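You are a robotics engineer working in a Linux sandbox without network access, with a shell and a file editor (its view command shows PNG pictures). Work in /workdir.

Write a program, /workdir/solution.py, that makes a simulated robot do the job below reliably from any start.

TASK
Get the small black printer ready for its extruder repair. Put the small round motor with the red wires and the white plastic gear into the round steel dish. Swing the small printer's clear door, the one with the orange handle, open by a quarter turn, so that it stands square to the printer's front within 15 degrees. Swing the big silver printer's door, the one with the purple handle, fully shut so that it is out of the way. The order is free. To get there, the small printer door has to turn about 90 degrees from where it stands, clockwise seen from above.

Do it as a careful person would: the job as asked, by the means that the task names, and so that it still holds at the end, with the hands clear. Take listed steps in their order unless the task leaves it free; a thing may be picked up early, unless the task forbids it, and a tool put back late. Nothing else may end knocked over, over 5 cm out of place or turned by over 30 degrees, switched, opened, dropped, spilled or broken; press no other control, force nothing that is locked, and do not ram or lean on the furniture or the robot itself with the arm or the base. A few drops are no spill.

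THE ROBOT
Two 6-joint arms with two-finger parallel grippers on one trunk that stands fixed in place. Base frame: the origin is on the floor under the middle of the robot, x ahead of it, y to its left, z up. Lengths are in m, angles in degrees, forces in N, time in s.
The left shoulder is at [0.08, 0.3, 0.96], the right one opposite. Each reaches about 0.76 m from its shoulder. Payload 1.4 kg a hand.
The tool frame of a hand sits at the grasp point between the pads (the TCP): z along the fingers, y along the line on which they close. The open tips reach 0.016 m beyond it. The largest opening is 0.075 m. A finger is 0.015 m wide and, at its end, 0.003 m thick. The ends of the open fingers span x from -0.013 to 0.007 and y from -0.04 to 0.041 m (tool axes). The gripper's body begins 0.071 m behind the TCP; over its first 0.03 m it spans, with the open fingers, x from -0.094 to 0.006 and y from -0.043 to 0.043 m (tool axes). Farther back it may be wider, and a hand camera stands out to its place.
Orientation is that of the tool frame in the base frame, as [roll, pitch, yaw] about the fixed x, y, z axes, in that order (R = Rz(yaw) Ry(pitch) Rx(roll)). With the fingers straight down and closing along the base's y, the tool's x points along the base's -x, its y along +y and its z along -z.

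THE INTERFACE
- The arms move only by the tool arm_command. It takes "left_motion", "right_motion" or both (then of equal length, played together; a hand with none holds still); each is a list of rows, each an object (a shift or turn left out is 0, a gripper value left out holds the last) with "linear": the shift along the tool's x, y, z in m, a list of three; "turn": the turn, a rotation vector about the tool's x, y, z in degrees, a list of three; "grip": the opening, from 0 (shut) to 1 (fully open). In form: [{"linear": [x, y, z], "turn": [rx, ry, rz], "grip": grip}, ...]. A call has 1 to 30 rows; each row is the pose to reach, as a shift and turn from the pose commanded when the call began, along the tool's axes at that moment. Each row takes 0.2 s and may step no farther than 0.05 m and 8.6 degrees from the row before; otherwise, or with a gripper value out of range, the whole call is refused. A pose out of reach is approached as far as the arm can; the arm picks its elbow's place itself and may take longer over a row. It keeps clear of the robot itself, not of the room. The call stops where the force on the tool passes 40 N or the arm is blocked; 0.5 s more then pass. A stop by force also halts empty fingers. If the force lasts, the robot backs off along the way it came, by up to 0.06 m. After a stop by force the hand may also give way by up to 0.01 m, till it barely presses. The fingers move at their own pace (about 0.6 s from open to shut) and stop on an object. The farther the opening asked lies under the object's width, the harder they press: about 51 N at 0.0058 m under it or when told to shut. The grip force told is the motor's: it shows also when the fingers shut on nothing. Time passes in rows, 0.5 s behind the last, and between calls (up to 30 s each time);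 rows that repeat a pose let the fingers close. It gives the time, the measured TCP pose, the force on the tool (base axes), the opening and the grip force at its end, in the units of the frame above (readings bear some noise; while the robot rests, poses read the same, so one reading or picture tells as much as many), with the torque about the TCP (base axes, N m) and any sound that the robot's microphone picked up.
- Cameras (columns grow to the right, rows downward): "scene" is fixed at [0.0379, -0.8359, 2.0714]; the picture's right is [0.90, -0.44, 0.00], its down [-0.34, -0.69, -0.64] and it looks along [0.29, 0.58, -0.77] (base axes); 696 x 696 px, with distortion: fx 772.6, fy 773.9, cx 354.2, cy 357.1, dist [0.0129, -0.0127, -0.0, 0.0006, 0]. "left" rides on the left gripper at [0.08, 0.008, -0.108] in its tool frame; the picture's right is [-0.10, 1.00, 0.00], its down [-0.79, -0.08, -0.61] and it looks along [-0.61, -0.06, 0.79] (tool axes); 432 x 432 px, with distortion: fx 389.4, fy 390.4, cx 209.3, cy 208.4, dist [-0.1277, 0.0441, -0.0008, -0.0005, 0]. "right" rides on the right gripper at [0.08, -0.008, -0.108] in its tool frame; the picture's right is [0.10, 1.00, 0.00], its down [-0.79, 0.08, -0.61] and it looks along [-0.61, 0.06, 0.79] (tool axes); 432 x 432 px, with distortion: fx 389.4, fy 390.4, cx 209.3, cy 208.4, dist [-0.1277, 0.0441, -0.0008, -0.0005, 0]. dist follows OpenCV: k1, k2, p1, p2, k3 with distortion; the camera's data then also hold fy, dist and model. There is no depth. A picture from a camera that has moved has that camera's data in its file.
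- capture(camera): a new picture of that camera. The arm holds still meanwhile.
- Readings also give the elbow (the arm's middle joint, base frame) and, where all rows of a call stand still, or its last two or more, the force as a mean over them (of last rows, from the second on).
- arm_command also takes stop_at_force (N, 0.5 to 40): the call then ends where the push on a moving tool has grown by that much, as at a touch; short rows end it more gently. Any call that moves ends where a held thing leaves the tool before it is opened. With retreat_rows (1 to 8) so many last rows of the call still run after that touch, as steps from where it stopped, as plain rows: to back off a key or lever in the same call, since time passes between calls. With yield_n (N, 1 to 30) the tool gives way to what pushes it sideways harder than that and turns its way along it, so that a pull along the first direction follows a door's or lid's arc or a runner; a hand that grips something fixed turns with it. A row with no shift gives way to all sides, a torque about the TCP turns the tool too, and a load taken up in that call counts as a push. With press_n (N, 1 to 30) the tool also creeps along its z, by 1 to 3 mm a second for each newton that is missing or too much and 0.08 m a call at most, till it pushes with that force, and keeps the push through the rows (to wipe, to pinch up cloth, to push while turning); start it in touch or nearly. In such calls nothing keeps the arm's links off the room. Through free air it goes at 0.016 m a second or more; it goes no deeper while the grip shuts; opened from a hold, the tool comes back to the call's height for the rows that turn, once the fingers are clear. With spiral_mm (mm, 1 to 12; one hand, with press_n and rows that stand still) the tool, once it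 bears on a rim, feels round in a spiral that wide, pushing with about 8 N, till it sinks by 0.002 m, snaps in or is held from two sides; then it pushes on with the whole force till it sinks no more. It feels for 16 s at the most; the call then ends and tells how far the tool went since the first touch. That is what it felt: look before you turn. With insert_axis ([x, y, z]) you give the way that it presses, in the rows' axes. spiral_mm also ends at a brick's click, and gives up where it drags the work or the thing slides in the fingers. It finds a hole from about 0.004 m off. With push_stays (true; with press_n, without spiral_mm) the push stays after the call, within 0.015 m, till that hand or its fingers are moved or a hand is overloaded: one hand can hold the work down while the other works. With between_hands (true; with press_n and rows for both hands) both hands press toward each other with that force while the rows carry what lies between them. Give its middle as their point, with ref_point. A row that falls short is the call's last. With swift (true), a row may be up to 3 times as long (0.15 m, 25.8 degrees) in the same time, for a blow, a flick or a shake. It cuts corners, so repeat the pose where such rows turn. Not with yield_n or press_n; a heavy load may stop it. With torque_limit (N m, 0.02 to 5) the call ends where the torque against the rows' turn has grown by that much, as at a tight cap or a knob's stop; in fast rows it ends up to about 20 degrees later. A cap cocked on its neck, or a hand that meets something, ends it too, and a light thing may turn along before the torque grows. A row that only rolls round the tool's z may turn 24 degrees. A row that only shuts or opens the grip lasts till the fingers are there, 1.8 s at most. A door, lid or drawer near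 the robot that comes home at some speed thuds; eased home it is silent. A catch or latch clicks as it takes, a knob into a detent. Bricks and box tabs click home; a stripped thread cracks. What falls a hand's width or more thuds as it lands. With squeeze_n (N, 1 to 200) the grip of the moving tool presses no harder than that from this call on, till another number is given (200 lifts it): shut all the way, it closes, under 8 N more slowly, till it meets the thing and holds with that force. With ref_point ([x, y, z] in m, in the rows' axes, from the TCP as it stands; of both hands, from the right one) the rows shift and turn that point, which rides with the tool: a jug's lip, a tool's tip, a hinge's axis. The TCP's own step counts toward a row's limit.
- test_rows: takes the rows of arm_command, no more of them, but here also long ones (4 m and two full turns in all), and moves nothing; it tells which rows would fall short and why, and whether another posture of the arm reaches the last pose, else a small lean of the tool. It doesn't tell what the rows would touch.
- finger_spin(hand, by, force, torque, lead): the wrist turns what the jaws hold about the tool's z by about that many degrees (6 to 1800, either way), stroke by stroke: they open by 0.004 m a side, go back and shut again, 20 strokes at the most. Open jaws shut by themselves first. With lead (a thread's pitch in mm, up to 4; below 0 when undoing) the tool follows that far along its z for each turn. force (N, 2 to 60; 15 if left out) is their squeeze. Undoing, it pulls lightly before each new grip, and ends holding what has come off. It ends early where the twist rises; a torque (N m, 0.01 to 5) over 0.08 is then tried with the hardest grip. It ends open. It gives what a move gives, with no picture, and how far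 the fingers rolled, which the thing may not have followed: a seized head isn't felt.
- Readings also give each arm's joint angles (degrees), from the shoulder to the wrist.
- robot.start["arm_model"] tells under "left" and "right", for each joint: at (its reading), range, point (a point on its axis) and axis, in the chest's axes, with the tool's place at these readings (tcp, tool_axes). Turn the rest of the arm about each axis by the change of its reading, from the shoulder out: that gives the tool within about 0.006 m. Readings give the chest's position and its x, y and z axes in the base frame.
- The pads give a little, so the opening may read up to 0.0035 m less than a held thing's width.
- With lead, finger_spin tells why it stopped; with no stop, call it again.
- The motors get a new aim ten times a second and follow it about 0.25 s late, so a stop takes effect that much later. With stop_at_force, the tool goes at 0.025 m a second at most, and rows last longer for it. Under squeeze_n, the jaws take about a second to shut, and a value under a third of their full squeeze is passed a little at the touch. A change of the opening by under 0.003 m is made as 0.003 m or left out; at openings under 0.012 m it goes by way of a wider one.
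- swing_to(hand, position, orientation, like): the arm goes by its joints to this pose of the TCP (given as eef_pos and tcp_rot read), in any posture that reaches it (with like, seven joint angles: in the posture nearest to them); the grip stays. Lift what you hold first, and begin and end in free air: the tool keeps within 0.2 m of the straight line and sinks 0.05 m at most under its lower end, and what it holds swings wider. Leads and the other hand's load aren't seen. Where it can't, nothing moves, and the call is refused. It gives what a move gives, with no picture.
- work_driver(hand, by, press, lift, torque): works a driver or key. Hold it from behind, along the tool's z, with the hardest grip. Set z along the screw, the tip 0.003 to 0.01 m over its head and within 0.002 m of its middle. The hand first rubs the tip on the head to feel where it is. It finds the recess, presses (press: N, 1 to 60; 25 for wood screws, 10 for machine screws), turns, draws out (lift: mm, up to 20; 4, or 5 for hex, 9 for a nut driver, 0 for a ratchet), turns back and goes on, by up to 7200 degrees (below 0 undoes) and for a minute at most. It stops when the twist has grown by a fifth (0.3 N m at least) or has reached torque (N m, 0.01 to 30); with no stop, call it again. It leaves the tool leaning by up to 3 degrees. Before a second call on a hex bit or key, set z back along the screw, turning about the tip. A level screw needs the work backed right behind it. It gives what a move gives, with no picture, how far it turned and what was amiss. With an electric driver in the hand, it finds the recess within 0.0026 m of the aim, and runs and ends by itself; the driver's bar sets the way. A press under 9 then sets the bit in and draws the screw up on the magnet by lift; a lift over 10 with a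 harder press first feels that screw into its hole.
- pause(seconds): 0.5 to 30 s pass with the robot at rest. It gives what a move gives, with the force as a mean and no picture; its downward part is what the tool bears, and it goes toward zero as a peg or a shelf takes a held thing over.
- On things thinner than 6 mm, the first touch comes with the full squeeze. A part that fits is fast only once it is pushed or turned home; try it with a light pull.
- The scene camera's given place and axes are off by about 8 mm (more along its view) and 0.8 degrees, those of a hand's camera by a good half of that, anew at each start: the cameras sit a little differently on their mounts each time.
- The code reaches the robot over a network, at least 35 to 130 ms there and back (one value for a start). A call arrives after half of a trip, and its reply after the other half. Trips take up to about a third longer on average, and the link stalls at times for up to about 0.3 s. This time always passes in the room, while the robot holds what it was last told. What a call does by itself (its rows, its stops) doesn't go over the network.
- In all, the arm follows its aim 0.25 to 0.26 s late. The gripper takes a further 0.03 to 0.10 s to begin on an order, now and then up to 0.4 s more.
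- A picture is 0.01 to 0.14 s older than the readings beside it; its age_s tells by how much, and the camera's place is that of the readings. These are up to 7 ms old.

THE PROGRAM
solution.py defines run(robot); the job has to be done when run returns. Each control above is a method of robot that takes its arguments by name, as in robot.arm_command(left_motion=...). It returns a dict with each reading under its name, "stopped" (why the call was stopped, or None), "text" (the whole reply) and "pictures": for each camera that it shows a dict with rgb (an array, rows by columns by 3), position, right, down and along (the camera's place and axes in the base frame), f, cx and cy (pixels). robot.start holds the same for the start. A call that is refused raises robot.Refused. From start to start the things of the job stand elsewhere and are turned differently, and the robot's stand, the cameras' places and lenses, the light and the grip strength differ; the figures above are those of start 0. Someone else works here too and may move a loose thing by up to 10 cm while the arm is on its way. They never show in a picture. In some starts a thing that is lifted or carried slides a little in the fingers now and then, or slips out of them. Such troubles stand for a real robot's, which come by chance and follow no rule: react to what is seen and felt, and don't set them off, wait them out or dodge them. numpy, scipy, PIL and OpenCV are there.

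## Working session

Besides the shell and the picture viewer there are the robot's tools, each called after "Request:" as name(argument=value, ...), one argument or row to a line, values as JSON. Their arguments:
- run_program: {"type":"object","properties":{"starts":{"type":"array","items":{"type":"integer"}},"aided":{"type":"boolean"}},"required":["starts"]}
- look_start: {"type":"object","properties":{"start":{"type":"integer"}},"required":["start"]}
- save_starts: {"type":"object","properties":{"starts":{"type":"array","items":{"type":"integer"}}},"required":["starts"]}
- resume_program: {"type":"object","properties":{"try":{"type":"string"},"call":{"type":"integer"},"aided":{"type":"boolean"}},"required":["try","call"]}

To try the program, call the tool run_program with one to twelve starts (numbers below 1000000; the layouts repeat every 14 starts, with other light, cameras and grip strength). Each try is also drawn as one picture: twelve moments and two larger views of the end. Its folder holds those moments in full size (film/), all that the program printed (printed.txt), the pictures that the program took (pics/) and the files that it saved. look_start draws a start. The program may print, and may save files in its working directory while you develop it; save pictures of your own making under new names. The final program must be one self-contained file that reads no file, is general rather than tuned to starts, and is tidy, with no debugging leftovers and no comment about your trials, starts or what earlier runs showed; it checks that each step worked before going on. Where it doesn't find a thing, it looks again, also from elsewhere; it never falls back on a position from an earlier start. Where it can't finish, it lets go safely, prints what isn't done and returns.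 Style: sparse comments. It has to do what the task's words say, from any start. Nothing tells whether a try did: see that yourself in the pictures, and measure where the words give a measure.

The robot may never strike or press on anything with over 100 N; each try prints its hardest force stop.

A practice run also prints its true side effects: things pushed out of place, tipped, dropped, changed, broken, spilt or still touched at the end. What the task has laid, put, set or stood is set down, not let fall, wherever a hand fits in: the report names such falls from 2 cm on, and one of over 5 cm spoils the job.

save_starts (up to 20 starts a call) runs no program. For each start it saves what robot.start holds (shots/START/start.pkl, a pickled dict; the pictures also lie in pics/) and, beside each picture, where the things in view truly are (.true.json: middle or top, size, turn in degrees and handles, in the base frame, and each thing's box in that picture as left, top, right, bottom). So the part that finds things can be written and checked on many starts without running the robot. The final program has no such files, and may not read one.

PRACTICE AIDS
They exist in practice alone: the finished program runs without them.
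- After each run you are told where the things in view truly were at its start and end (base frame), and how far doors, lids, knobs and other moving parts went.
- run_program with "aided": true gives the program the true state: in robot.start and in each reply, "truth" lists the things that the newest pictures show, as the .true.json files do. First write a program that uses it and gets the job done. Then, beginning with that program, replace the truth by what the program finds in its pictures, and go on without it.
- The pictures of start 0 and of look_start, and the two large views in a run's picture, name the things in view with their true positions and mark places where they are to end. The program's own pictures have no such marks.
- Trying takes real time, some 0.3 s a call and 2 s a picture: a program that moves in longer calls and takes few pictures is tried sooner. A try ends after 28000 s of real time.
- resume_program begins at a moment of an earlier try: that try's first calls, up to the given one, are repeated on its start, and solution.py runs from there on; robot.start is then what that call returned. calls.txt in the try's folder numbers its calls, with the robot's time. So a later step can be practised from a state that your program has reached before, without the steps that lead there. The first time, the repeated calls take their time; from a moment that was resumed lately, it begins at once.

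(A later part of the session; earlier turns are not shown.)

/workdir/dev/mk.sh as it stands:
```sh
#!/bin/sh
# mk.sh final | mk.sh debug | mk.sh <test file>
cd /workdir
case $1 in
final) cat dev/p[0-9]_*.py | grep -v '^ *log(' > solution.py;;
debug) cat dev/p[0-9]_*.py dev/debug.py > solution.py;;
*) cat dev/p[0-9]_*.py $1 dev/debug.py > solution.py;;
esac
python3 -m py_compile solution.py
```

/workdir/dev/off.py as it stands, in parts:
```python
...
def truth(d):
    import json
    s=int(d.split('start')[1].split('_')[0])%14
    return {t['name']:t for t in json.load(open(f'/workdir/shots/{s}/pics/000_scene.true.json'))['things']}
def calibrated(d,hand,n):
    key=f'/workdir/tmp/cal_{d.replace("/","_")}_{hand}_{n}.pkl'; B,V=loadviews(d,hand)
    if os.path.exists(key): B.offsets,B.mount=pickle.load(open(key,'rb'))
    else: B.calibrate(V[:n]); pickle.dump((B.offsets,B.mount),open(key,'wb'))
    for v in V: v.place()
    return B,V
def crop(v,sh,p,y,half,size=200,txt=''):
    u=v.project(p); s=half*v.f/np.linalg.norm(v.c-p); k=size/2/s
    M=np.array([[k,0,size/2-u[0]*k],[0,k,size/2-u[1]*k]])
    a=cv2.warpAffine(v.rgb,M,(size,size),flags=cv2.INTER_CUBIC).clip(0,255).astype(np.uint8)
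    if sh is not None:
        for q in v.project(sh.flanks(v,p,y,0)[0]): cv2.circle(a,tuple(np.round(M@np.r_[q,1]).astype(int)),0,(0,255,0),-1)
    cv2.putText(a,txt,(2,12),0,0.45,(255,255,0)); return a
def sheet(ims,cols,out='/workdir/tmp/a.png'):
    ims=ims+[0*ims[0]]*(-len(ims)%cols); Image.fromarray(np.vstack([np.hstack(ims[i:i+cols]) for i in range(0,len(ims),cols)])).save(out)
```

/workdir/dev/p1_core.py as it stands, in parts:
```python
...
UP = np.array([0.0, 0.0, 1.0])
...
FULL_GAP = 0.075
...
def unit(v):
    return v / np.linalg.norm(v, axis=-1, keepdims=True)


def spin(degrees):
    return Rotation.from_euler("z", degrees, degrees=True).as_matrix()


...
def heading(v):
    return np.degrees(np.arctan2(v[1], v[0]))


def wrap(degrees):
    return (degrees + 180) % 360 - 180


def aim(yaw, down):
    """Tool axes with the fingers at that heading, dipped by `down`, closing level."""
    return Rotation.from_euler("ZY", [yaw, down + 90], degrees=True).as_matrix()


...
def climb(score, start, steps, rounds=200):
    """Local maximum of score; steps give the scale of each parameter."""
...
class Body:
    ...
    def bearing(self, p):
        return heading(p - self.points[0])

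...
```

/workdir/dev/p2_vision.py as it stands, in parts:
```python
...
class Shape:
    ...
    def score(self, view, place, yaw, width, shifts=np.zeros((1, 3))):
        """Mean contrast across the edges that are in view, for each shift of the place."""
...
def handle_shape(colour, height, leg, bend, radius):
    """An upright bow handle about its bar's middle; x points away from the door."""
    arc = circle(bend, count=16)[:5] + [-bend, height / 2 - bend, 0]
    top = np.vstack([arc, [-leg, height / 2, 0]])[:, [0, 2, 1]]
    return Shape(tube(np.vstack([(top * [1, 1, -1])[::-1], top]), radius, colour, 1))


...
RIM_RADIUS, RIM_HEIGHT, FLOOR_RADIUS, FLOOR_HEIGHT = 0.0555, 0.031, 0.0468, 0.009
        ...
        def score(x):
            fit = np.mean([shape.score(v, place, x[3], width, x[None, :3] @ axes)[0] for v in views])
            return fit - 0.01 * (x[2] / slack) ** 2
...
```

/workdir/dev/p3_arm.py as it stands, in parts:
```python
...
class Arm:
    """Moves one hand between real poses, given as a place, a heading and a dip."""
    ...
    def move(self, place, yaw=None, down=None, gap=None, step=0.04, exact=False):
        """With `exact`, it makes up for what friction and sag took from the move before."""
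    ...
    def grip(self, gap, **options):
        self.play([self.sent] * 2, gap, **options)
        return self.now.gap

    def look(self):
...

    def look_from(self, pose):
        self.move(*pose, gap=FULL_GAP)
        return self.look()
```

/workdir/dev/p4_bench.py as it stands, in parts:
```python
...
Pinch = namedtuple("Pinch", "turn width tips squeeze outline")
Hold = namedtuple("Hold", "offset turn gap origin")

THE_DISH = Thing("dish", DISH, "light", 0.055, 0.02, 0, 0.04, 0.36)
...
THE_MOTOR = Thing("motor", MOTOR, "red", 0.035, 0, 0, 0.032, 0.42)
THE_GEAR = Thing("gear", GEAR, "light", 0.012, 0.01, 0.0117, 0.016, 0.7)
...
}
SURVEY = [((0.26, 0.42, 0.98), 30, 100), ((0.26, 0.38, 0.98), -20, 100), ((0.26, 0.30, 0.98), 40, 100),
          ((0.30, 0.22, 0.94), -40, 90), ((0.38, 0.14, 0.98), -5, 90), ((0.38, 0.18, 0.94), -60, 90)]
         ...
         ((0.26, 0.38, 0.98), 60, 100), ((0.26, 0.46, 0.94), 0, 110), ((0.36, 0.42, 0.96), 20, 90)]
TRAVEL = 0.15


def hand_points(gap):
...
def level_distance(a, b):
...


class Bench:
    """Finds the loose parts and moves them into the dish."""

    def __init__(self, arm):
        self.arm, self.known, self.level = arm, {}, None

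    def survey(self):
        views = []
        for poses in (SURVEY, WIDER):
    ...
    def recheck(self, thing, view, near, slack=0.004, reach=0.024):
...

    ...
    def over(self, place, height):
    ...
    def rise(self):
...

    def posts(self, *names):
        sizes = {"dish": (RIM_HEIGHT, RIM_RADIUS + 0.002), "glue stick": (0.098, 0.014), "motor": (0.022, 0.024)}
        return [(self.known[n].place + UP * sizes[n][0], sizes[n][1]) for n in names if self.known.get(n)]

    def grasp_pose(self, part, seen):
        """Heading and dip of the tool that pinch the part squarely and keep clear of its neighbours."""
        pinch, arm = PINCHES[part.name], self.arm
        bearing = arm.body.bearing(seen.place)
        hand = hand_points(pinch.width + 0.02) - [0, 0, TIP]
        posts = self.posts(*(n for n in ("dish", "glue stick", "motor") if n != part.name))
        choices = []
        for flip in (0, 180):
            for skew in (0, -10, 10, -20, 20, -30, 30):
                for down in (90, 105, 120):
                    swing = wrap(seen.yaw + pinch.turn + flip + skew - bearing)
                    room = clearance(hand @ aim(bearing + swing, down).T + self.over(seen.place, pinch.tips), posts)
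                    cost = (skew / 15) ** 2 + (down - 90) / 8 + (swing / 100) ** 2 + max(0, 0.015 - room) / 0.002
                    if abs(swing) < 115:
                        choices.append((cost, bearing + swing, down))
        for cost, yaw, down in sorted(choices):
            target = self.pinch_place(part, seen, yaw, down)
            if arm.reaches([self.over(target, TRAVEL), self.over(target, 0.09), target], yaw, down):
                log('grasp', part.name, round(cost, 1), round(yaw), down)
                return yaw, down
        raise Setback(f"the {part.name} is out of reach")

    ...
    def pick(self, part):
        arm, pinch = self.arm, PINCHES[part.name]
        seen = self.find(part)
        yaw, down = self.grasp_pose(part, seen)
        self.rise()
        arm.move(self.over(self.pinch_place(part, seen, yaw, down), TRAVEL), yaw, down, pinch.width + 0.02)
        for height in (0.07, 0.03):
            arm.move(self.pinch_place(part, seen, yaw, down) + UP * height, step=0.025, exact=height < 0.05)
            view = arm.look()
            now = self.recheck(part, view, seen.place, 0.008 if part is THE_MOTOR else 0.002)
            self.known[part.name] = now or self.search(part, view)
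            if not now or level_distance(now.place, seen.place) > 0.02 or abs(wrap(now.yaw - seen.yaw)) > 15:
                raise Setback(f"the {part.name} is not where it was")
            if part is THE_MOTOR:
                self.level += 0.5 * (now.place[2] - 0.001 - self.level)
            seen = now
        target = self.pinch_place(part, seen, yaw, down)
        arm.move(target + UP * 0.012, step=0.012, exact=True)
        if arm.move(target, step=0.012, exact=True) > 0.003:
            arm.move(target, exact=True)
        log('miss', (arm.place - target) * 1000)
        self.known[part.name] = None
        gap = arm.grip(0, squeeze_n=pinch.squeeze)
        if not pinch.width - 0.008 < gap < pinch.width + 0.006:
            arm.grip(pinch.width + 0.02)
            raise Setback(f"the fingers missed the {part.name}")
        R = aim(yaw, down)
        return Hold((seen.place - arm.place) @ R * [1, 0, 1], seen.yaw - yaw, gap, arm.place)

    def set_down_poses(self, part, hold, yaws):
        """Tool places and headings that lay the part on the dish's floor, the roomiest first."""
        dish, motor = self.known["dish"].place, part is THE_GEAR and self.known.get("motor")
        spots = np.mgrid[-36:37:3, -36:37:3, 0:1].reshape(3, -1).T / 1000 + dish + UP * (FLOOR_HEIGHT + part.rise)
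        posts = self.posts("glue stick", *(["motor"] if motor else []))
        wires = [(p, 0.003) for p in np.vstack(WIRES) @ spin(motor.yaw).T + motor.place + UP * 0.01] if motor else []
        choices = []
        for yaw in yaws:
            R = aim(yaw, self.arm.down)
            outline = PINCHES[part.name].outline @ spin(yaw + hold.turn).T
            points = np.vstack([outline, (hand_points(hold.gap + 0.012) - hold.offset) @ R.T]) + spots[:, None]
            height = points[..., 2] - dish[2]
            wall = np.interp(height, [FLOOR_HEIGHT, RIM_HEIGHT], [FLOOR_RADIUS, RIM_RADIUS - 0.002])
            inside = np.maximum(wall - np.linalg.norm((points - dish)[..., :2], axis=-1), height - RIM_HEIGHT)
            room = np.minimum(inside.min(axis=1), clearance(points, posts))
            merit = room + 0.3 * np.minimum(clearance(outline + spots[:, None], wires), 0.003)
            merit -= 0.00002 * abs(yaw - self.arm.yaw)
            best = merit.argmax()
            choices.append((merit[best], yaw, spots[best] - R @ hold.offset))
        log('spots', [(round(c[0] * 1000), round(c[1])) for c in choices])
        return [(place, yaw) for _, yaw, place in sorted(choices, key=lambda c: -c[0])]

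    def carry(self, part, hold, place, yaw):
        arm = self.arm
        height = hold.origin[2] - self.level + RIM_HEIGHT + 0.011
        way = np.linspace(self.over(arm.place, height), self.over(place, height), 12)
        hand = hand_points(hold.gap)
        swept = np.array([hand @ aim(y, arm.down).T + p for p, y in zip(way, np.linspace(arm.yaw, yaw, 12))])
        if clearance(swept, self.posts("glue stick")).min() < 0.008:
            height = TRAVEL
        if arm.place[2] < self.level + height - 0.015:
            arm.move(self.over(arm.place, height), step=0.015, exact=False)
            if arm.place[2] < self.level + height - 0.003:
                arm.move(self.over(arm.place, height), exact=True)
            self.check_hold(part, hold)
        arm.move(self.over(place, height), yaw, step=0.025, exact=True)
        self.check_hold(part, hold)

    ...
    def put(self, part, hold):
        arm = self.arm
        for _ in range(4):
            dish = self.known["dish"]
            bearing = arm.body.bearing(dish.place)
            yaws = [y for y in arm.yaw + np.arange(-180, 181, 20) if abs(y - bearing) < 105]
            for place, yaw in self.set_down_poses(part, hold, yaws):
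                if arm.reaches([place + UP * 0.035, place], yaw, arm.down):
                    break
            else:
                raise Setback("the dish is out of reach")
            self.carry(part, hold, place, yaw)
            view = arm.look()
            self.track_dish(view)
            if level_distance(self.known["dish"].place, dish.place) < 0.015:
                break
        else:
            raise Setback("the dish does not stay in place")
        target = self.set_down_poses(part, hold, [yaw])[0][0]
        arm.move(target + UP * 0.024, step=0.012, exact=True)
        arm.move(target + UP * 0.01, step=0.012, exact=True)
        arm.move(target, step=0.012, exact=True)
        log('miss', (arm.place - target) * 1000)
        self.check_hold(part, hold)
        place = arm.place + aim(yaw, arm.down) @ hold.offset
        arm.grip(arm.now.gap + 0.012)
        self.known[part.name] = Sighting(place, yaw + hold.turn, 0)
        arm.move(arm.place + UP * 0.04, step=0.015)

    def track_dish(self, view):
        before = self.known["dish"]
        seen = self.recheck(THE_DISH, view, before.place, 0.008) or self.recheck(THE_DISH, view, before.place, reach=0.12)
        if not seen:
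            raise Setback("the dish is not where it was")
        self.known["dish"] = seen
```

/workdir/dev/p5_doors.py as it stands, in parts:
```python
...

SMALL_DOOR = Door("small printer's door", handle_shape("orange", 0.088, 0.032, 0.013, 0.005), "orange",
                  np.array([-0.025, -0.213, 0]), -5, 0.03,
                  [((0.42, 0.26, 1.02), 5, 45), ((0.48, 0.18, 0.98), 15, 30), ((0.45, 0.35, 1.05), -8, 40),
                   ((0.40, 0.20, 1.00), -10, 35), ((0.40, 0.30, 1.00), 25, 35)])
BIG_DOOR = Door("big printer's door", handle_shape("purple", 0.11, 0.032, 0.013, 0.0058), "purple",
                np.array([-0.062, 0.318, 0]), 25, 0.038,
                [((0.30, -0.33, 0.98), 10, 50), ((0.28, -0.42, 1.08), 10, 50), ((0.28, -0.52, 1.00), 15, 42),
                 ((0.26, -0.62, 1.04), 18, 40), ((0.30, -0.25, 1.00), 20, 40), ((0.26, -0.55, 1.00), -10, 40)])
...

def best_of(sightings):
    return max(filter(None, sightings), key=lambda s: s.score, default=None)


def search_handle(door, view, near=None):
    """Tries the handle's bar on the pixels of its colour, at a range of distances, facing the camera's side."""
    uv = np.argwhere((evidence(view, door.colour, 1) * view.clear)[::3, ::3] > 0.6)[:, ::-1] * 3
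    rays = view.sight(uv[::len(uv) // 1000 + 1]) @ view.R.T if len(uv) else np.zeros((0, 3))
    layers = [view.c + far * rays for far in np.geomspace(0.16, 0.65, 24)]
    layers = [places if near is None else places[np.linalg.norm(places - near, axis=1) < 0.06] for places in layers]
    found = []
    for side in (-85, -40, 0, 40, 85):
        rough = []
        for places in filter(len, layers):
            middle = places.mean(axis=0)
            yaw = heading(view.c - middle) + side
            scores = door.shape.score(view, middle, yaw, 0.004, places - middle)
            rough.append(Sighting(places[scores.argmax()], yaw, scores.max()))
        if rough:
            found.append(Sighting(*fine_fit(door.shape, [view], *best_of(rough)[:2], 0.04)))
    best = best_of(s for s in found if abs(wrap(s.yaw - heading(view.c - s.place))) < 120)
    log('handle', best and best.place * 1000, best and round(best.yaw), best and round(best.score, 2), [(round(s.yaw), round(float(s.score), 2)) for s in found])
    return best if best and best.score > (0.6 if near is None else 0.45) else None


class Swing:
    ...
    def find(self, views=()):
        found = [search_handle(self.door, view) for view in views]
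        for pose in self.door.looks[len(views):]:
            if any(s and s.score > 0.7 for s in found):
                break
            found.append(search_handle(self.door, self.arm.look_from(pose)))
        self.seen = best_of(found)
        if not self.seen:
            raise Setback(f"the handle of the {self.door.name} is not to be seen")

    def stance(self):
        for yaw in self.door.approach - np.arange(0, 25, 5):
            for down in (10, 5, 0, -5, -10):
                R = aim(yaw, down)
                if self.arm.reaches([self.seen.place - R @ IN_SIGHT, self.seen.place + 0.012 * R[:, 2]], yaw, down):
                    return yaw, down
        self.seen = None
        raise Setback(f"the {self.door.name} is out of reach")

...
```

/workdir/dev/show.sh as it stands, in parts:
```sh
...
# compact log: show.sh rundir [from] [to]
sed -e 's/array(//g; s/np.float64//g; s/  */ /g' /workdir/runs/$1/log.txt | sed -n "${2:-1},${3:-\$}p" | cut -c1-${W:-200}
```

```bash
cd /workdir; cat > tmp/q.py <<'E'
exec(open('/workdir/dev/off.py').read())
def log(*a): pass
for door,hand,n0,col,H,R0,items in [(SMALL_DOOR,'left',6,'orange',0.088,0.005,[('010_start9',7,(744.6,203.2,995.2),-135),('010_start9',10,(437.4,245.3,998.8),132.5),('010_start20',7,(789.9,264.3,1014.6),-135),('010_start20',9,(494.4,295.2,1015.5),135),('010_start21',7,(796.6,126.5,1008.9),-135),('010_start21',8,(506.2,161.7,1010.6),135)]),
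   (BIG_DOOR,'right',4,'purple',0.11,0.0058,[('010_start9',4,(491.7,-516,1046.8),-65),('010_start9',5,(490,-145,1052),-135),('010_start20',4,(573.8,-453.9,1038.6),-65),('010_start20',6,(574,-80,1040),-135),('010_start21',4,(579.3,-590.2,1039.1),-65),('010_start21',5,(576,-216,1040),-135)])]:
    data=[]
    for d,i,p,y in items:
        B,V=calibrated('runs/'+d,hand,n0); data.append([V[i],np.array(p)/1000,y])
    def fit(sh,v,p,y):
        ray=unit(p-v.c); side=unit(np.cross(ray,UP)); ax=np.array([side,np.cross(ray,side),ray])
        shifts=np.mgrid[-12:13:2,-12:13:2,-20:21:5].reshape(3,-1).T/1000@ax
        p=p+shifts[sh.score(v,p,y,0.003,shifts).argmax()]
        x,s=climb(lambda x:sh.score(v,p,y,0.0012,x[None]@ax)[0],[0,0,0],[.001,.001,.004],100); return p+x@ax,s
    ims=[]
    for leg,bend,rad in [(32,13,0),(28,13,0),(32,10,0),(32,16,0),(32,13,-.4),(32,13,.4)]:
        sh=handle_shape(col,H,leg/1000,bend/1000,R0+rad/1000); r=[fit(sh,*t) for t in data]
        print(col,leg,bend,rad,[round(float(s),2) for _,s in r],[int(1000*np.linalg.norm(p-t[0].c)) for (p,_),t in zip(r,data)])
        if not ims: ims=[crop(t[0],sh,p,t[2],0.075,300)[::-1,::-1] for (p,_),t in zip(r,data)]
    globals()['I'+col]=ims
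sheet(Iorange+Ipurple,4)
E
python3 tmp/q.py
```

```text
orange 32 13 0 [0.68, 0.64, 0.71, 0.71, 0.67, 0.67] [267, 211, 246, 196, 251, 266]
orange 28 13 0 [0.69, 0.65, 0.72, 0.72, 0.67, 0.68] [267, 211, 246, 196, 251, 266]
orange 32 10 0 [0.68, 0.63, 0.72, 0.7, 0.66, 0.66] [269, 214, 248, 197, 254, 268]
orange 32 16 0 [0.67, 0.63, 0.68, 0.7, 0.65, 0.68] [263, 209, 243, 194, 249, 265]
orange 32 13 -0.4 [0.72, 0.69, 0.75, 0.74, 0.69, 0.69] [265, 210, 246, 192, 251, 265]
orange 32 13 0.4 [0.62, 0.56, 0.66, 0.65, 0.62, 0.64] [267, 213, 246, 197, 253, 268]
purple 32 13 0 [0.86, 0.69, 0.84, 0.65, 0.86, 0.69] [252, 239, 259, 232, 266, 254]
purple 28 13 0 [0.86, 0.71, 0.84, 0.66, 0.86, 0.71] [252, 239, 259, 231, 266, 254]
purple 32 10 0 [0.85, 0.69, 0.84, 0.65, 0.86, 0.69] [254, 241, 261, 230, 267, 256]
purple 32 16 0 [0.84, 0.68, 0.81, 0.65, 0.83, 0.68] [251, 237, 258, 233, 264, 252]
purple 32 13 -0.4 [0.88, 0.69, 0.85, 0.65, 0.86, 0.7] [251, 236, 259, 224, 265, 251]
purple 32 13 0.4 [0.81, 0.66, 0.8, 0.63, 0.82, 0.67] [253, 244, 260, 238, 266, 258]
```

View /workdir/tmp/a.png

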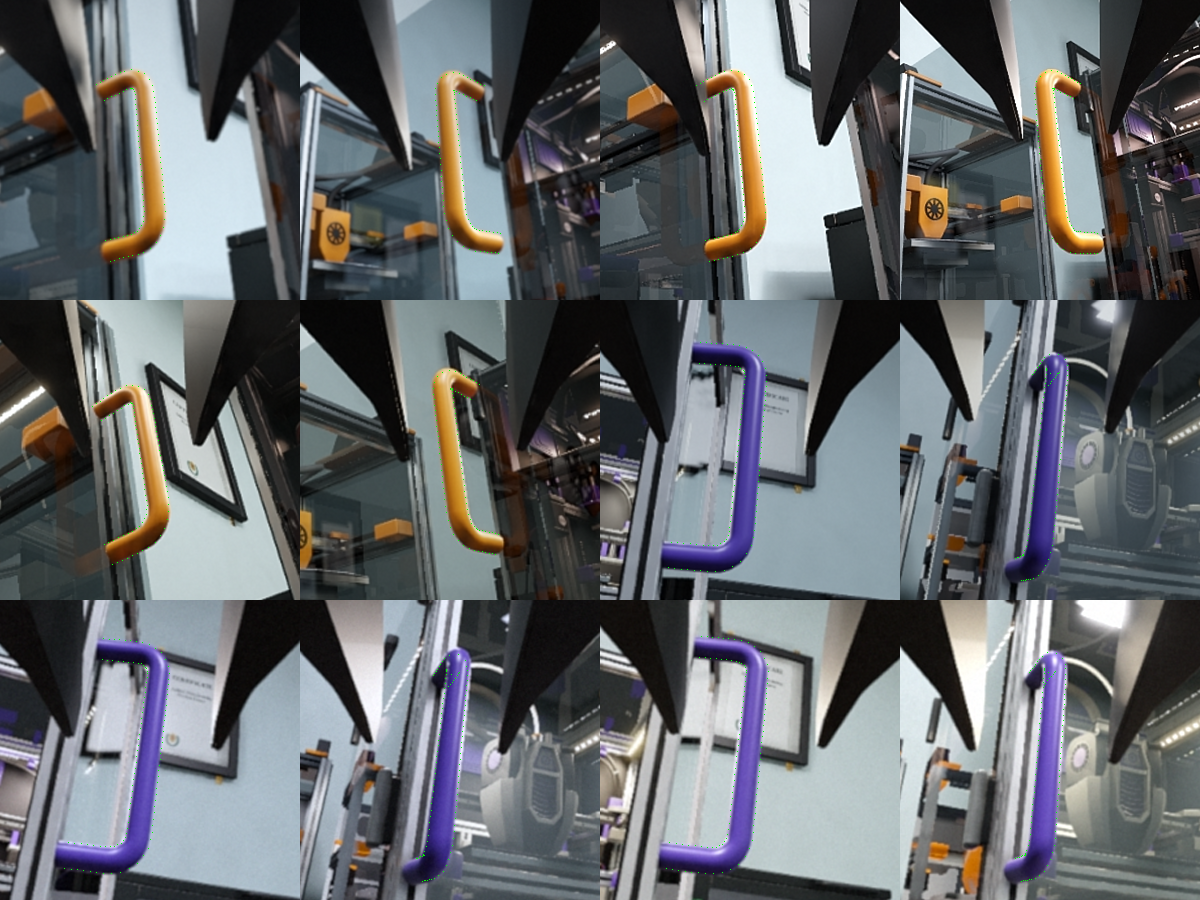

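```bash
cd /workdir; python3 - <<'E'
p='dev/p5_doors.py'; s=open(p).read()
s=s.replace('0.088, 0.032, 0.013, 0.005)','0.088, 0.03, 0.013, 0.0045)').replace('0.11, 0.032, 0.013, 0.0058)','0.11, 0.03, 0.013, 0.0055)')
s=s.replace("for side in (-85, -40, 0, 40, 85):","for side in (-85, -45, 45, 85):")
s=s.replace("    best = best_of(s for s in found if abs(wrap(s.yaw - heading(view.c - s.place))) < 120)","    # Seen end-on, the bow is a mere line that fits at any distance.\n    best = best_of(s for s in found if 15 < abs(wrap(s.yaw - heading(view.c - s.place))) < 120)")
s=s.replace('''        for yaw in self.door.approach - np.arange(0, 25, 5):
            for down in (10, 5, 0, -5, -10):
''','''        yaws = sorted(np.arange(-60, 36, 5), key=lambda yaw: abs(yaw - self.door.approach + 1))
        for yaw in [yaw for yaw in yaws if abs(wrap(self.seen.yaw + 180 - yaw)) > 38][:4]:
            for down in (10, 5, 0, -5, -10):
''')
open(p,'w').write(s)
E
cat > tmp/q.py <<'E'
exec(open('/workdir/dev/off.py').read())
def log(*a): print(*a)
for d in ('010_start9','010_start20','010_start21'):
    B,V=calibrated('runs/'+d,'left',6)
    for v in V[6:]: search_handle(SMALL_DOOR,v)
E
python3 tmp/q.py | sed 's/np.float64//g'
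```

```text
handle [729.5 207.2 991.2] -121 0.82 [(-69, 0.81), (176, 0.69), (-121, 0.82), (-85, 0.81)]
handle [744.1 203.4 994.6] -130 0.74 [(178, 0.64), (178, 0.64), (-129, 0.74), (-130, 0.74)]
handle [744.  202.8 994.7] -128 0.74 [(178, 0.63), (178, 0.63), (-131, 0.74), (-128, 0.74)]
handle [435.3 244.7 993.7] 131 0.72 [(131, 0.72), (131, 0.72), (-126, 0.59), (-125, 0.6)]
handle [436.8 245.4 998.3] 130 0.71 [(130, 0.71), (130, 0.71), (-111, 0.56), (-111, 0.56)]
handle [436.1 244.2 993.1] 130 0.72 [(130, 0.72), (130, 0.72), (-78, 0.57), (-75, 0.56)]
handle [ 789.6  266.1 1013.2] -123 0.83 [(-179, 0.68), (-179, 0.68), (-123, 0.83), (-53, 0.81)]
handle [ 789.2  264.6 1014. ] -132 0.76 [(178, 0.64), (178, 0.64), (-132, 0.76), (-132, 0.76)]
handle [ 490.9  294.9 1013.4] 131 0.74 [(97, 0.69), (131, 0.74), (-83, 0.53), (-80, 0.55)]
handle [ 491.5  295.5 1013.6] 131 0.76 [(131, 0.76), (131, 0.76), (-92, 0.6), (-91, 0.6)]
handle [ 490.   297.  1013.6] 131 0.75 [(131, 0.75), (131, 0.75), (-85, 0.61), (-85, 0.61)]
handle [ 798.6  134.8 1009.4] -116 0.77 [(166, 0.56), (155, 0.54), (-110, 0.77), (-116, 0.77)]
handle [ 796.   126.8 1008.1] -133 0.7 [(172, 0.52), (172, 0.52), (-133, 0.7), (-133, 0.7)]
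handle [ 505.4  161.8 1009.8] 126 0.71 [(126, 0.71), (127, 0.71), (171, 0.63), (-77, 0.53)]
```

```bash
cd /workdir; python3 - <<'E'
p='dev/p3_arm.py'; s=open(p).read()
s=s.replace("        self.move(*pose, gap=FULL_GAP)\n","        self.move(*pose)\n")
open(p,'w').write(s)
p='dev/p5_doors.py'; s=open(p).read()
s=s.replace('''def best_of(sightings):
    return max(filter(None, sightings), key=lambda s: s.score, default=None)


''','')
s=s.replace('''        for pose in self.door.looks[len(views):]:
''','''        self.arm.grip(FULL_GAP)
        for pose in self.door.looks[len(views):]:
''')
open(p,'w').write(s)
p='dev/p4_bench.py'; s=open(p).read()
s=s.replace('''class Bench:''','''def best_of(sightings):
    return max(filter(None, sightings), key=lambda s: s.score, default=None)


class Bench:''')
s=s.replace('Hold = namedtuple("Hold", "offset turn gap origin")','Hold = namedtuple("Hold", "offset turn gap origin yaw down")')
s=s.replace("seen.yaw - yaw, gap, arm.place)","seen.yaw - yaw, gap, arm.place, yaw, down)")
a=s.index('    def posts('); b=s.index('    def grasp_pose')
s=s[:a]+'''    def posts(self, *names):
        return [(self.known[name].place + spin(self.known[name].yaw) @ top, radius)
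                for name in names if self.known.get(name) for top, radius in POSTS[name]]

'''+s[b:]
s=s.replace('''SURVEY = [''','''POSTS = {
    "dish": [(UP * RIM_HEIGHT, RIM_RADIUS + 0.002)],
    "glue stick": [(UP * 0.098, 0.014)],
    "motor": [(UP * 0.02, 0.0185), (np.array([0.017, 0.006, 0.017]), 0.006), (np.array([-0.017, -0.006, 0.017]), 0.006)],
}
SURVEY = [''')
s=s.replace("TRAVEL = 0.15\n","TRAVEL = 0.15\nIN_DISH = 0.012\n")
s=s.replace("UP * (FLOOR_HEIGHT + part.rise)","UP * (IN_DISH + part.rise)")
s=s.replace("R = aim(yaw, self.arm.down)\n            outline","R = aim(yaw, hold.down)\n            outline")
s=s.replace("aim(y, arm.down).T + p for","aim(y, hold.down).T + p for").replace("arm.move(self.over(place, height), yaw, step=0.025, exact=True)","arm.move(self.over(place, height), yaw, hold.down, step=0.025, exact=True)")
s=s.replace("yaw, arm.down):\n                    break","yaw, hold.down):\n                    break").replace("aim(yaw, arm.down) @ hold.offset","aim(yaw, hold.down) @ hold.offset")
s=s.replace('''            view = arm.look()
            self.track_dish(view)
''','''            self.track_dish(arm.look())
''')
a=s.index('    def track_dish')
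s=s[:a]+'''    def track_dish(self, view):
        before = self.known["dish"]
        self.known["dish"] = (self.recheck(THE_DISH, view, before.place, 0.008)
                              or self.recheck(THE_DISH, view, before.place, reach=0.12))
        shift = self.find(THE_DISH).place - before.place
        motor = self.known.get("motor")
        if motor and level_distance(motor.place, before.place) < FLOOR_RADIUS:
            self.known["motor"] = motor._replace(place=motor.place + shift)
'''
open(p,'w').write(s)
E
cat > dev/t6.py <<'E'


def run(robot):
    L=Arm(robot,'left'); b=Bench(L); b.survey()
    def tr(): log('TRUTH',{k[-5:]:(t['centre'],t['yaw'],t['tilt']) for k,t in robot.truth.items() if k in('white gear','small round motor','steel parts dish')})
    tr()
    for part in (THE_MOTOR,THE_GEAR):
        for k in range(4):
            try:
                b.put(part,b.pick(part)); log('PUT',part.name); break
            except Setback as e:
                log('SETBACK',e); p=L.place; L.grip(0.075); b.rise()
                if 'left the tool' in str(e) or 'slipped' in str(e):
                    for h,dy in ((0.15,0),(0.1,0),(0.12,50)):
                        y=L.body.bearing(p)+dy
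                        L.move(b.over(p,h)+spin(y)@[0.02,0,0],y,90); L.look()
                    tr()
        d=b.known['dish'].place; b.rise()
        L.move(b.over(d,0.11)+spin(L.body.bearing(d))@[0.02,0,0],L.body.bearing(d),90,0.075); L.look()
        tr()
        b.rise()
E
dev/mk.sh dev/t6.py
```

```text
(no output)
```

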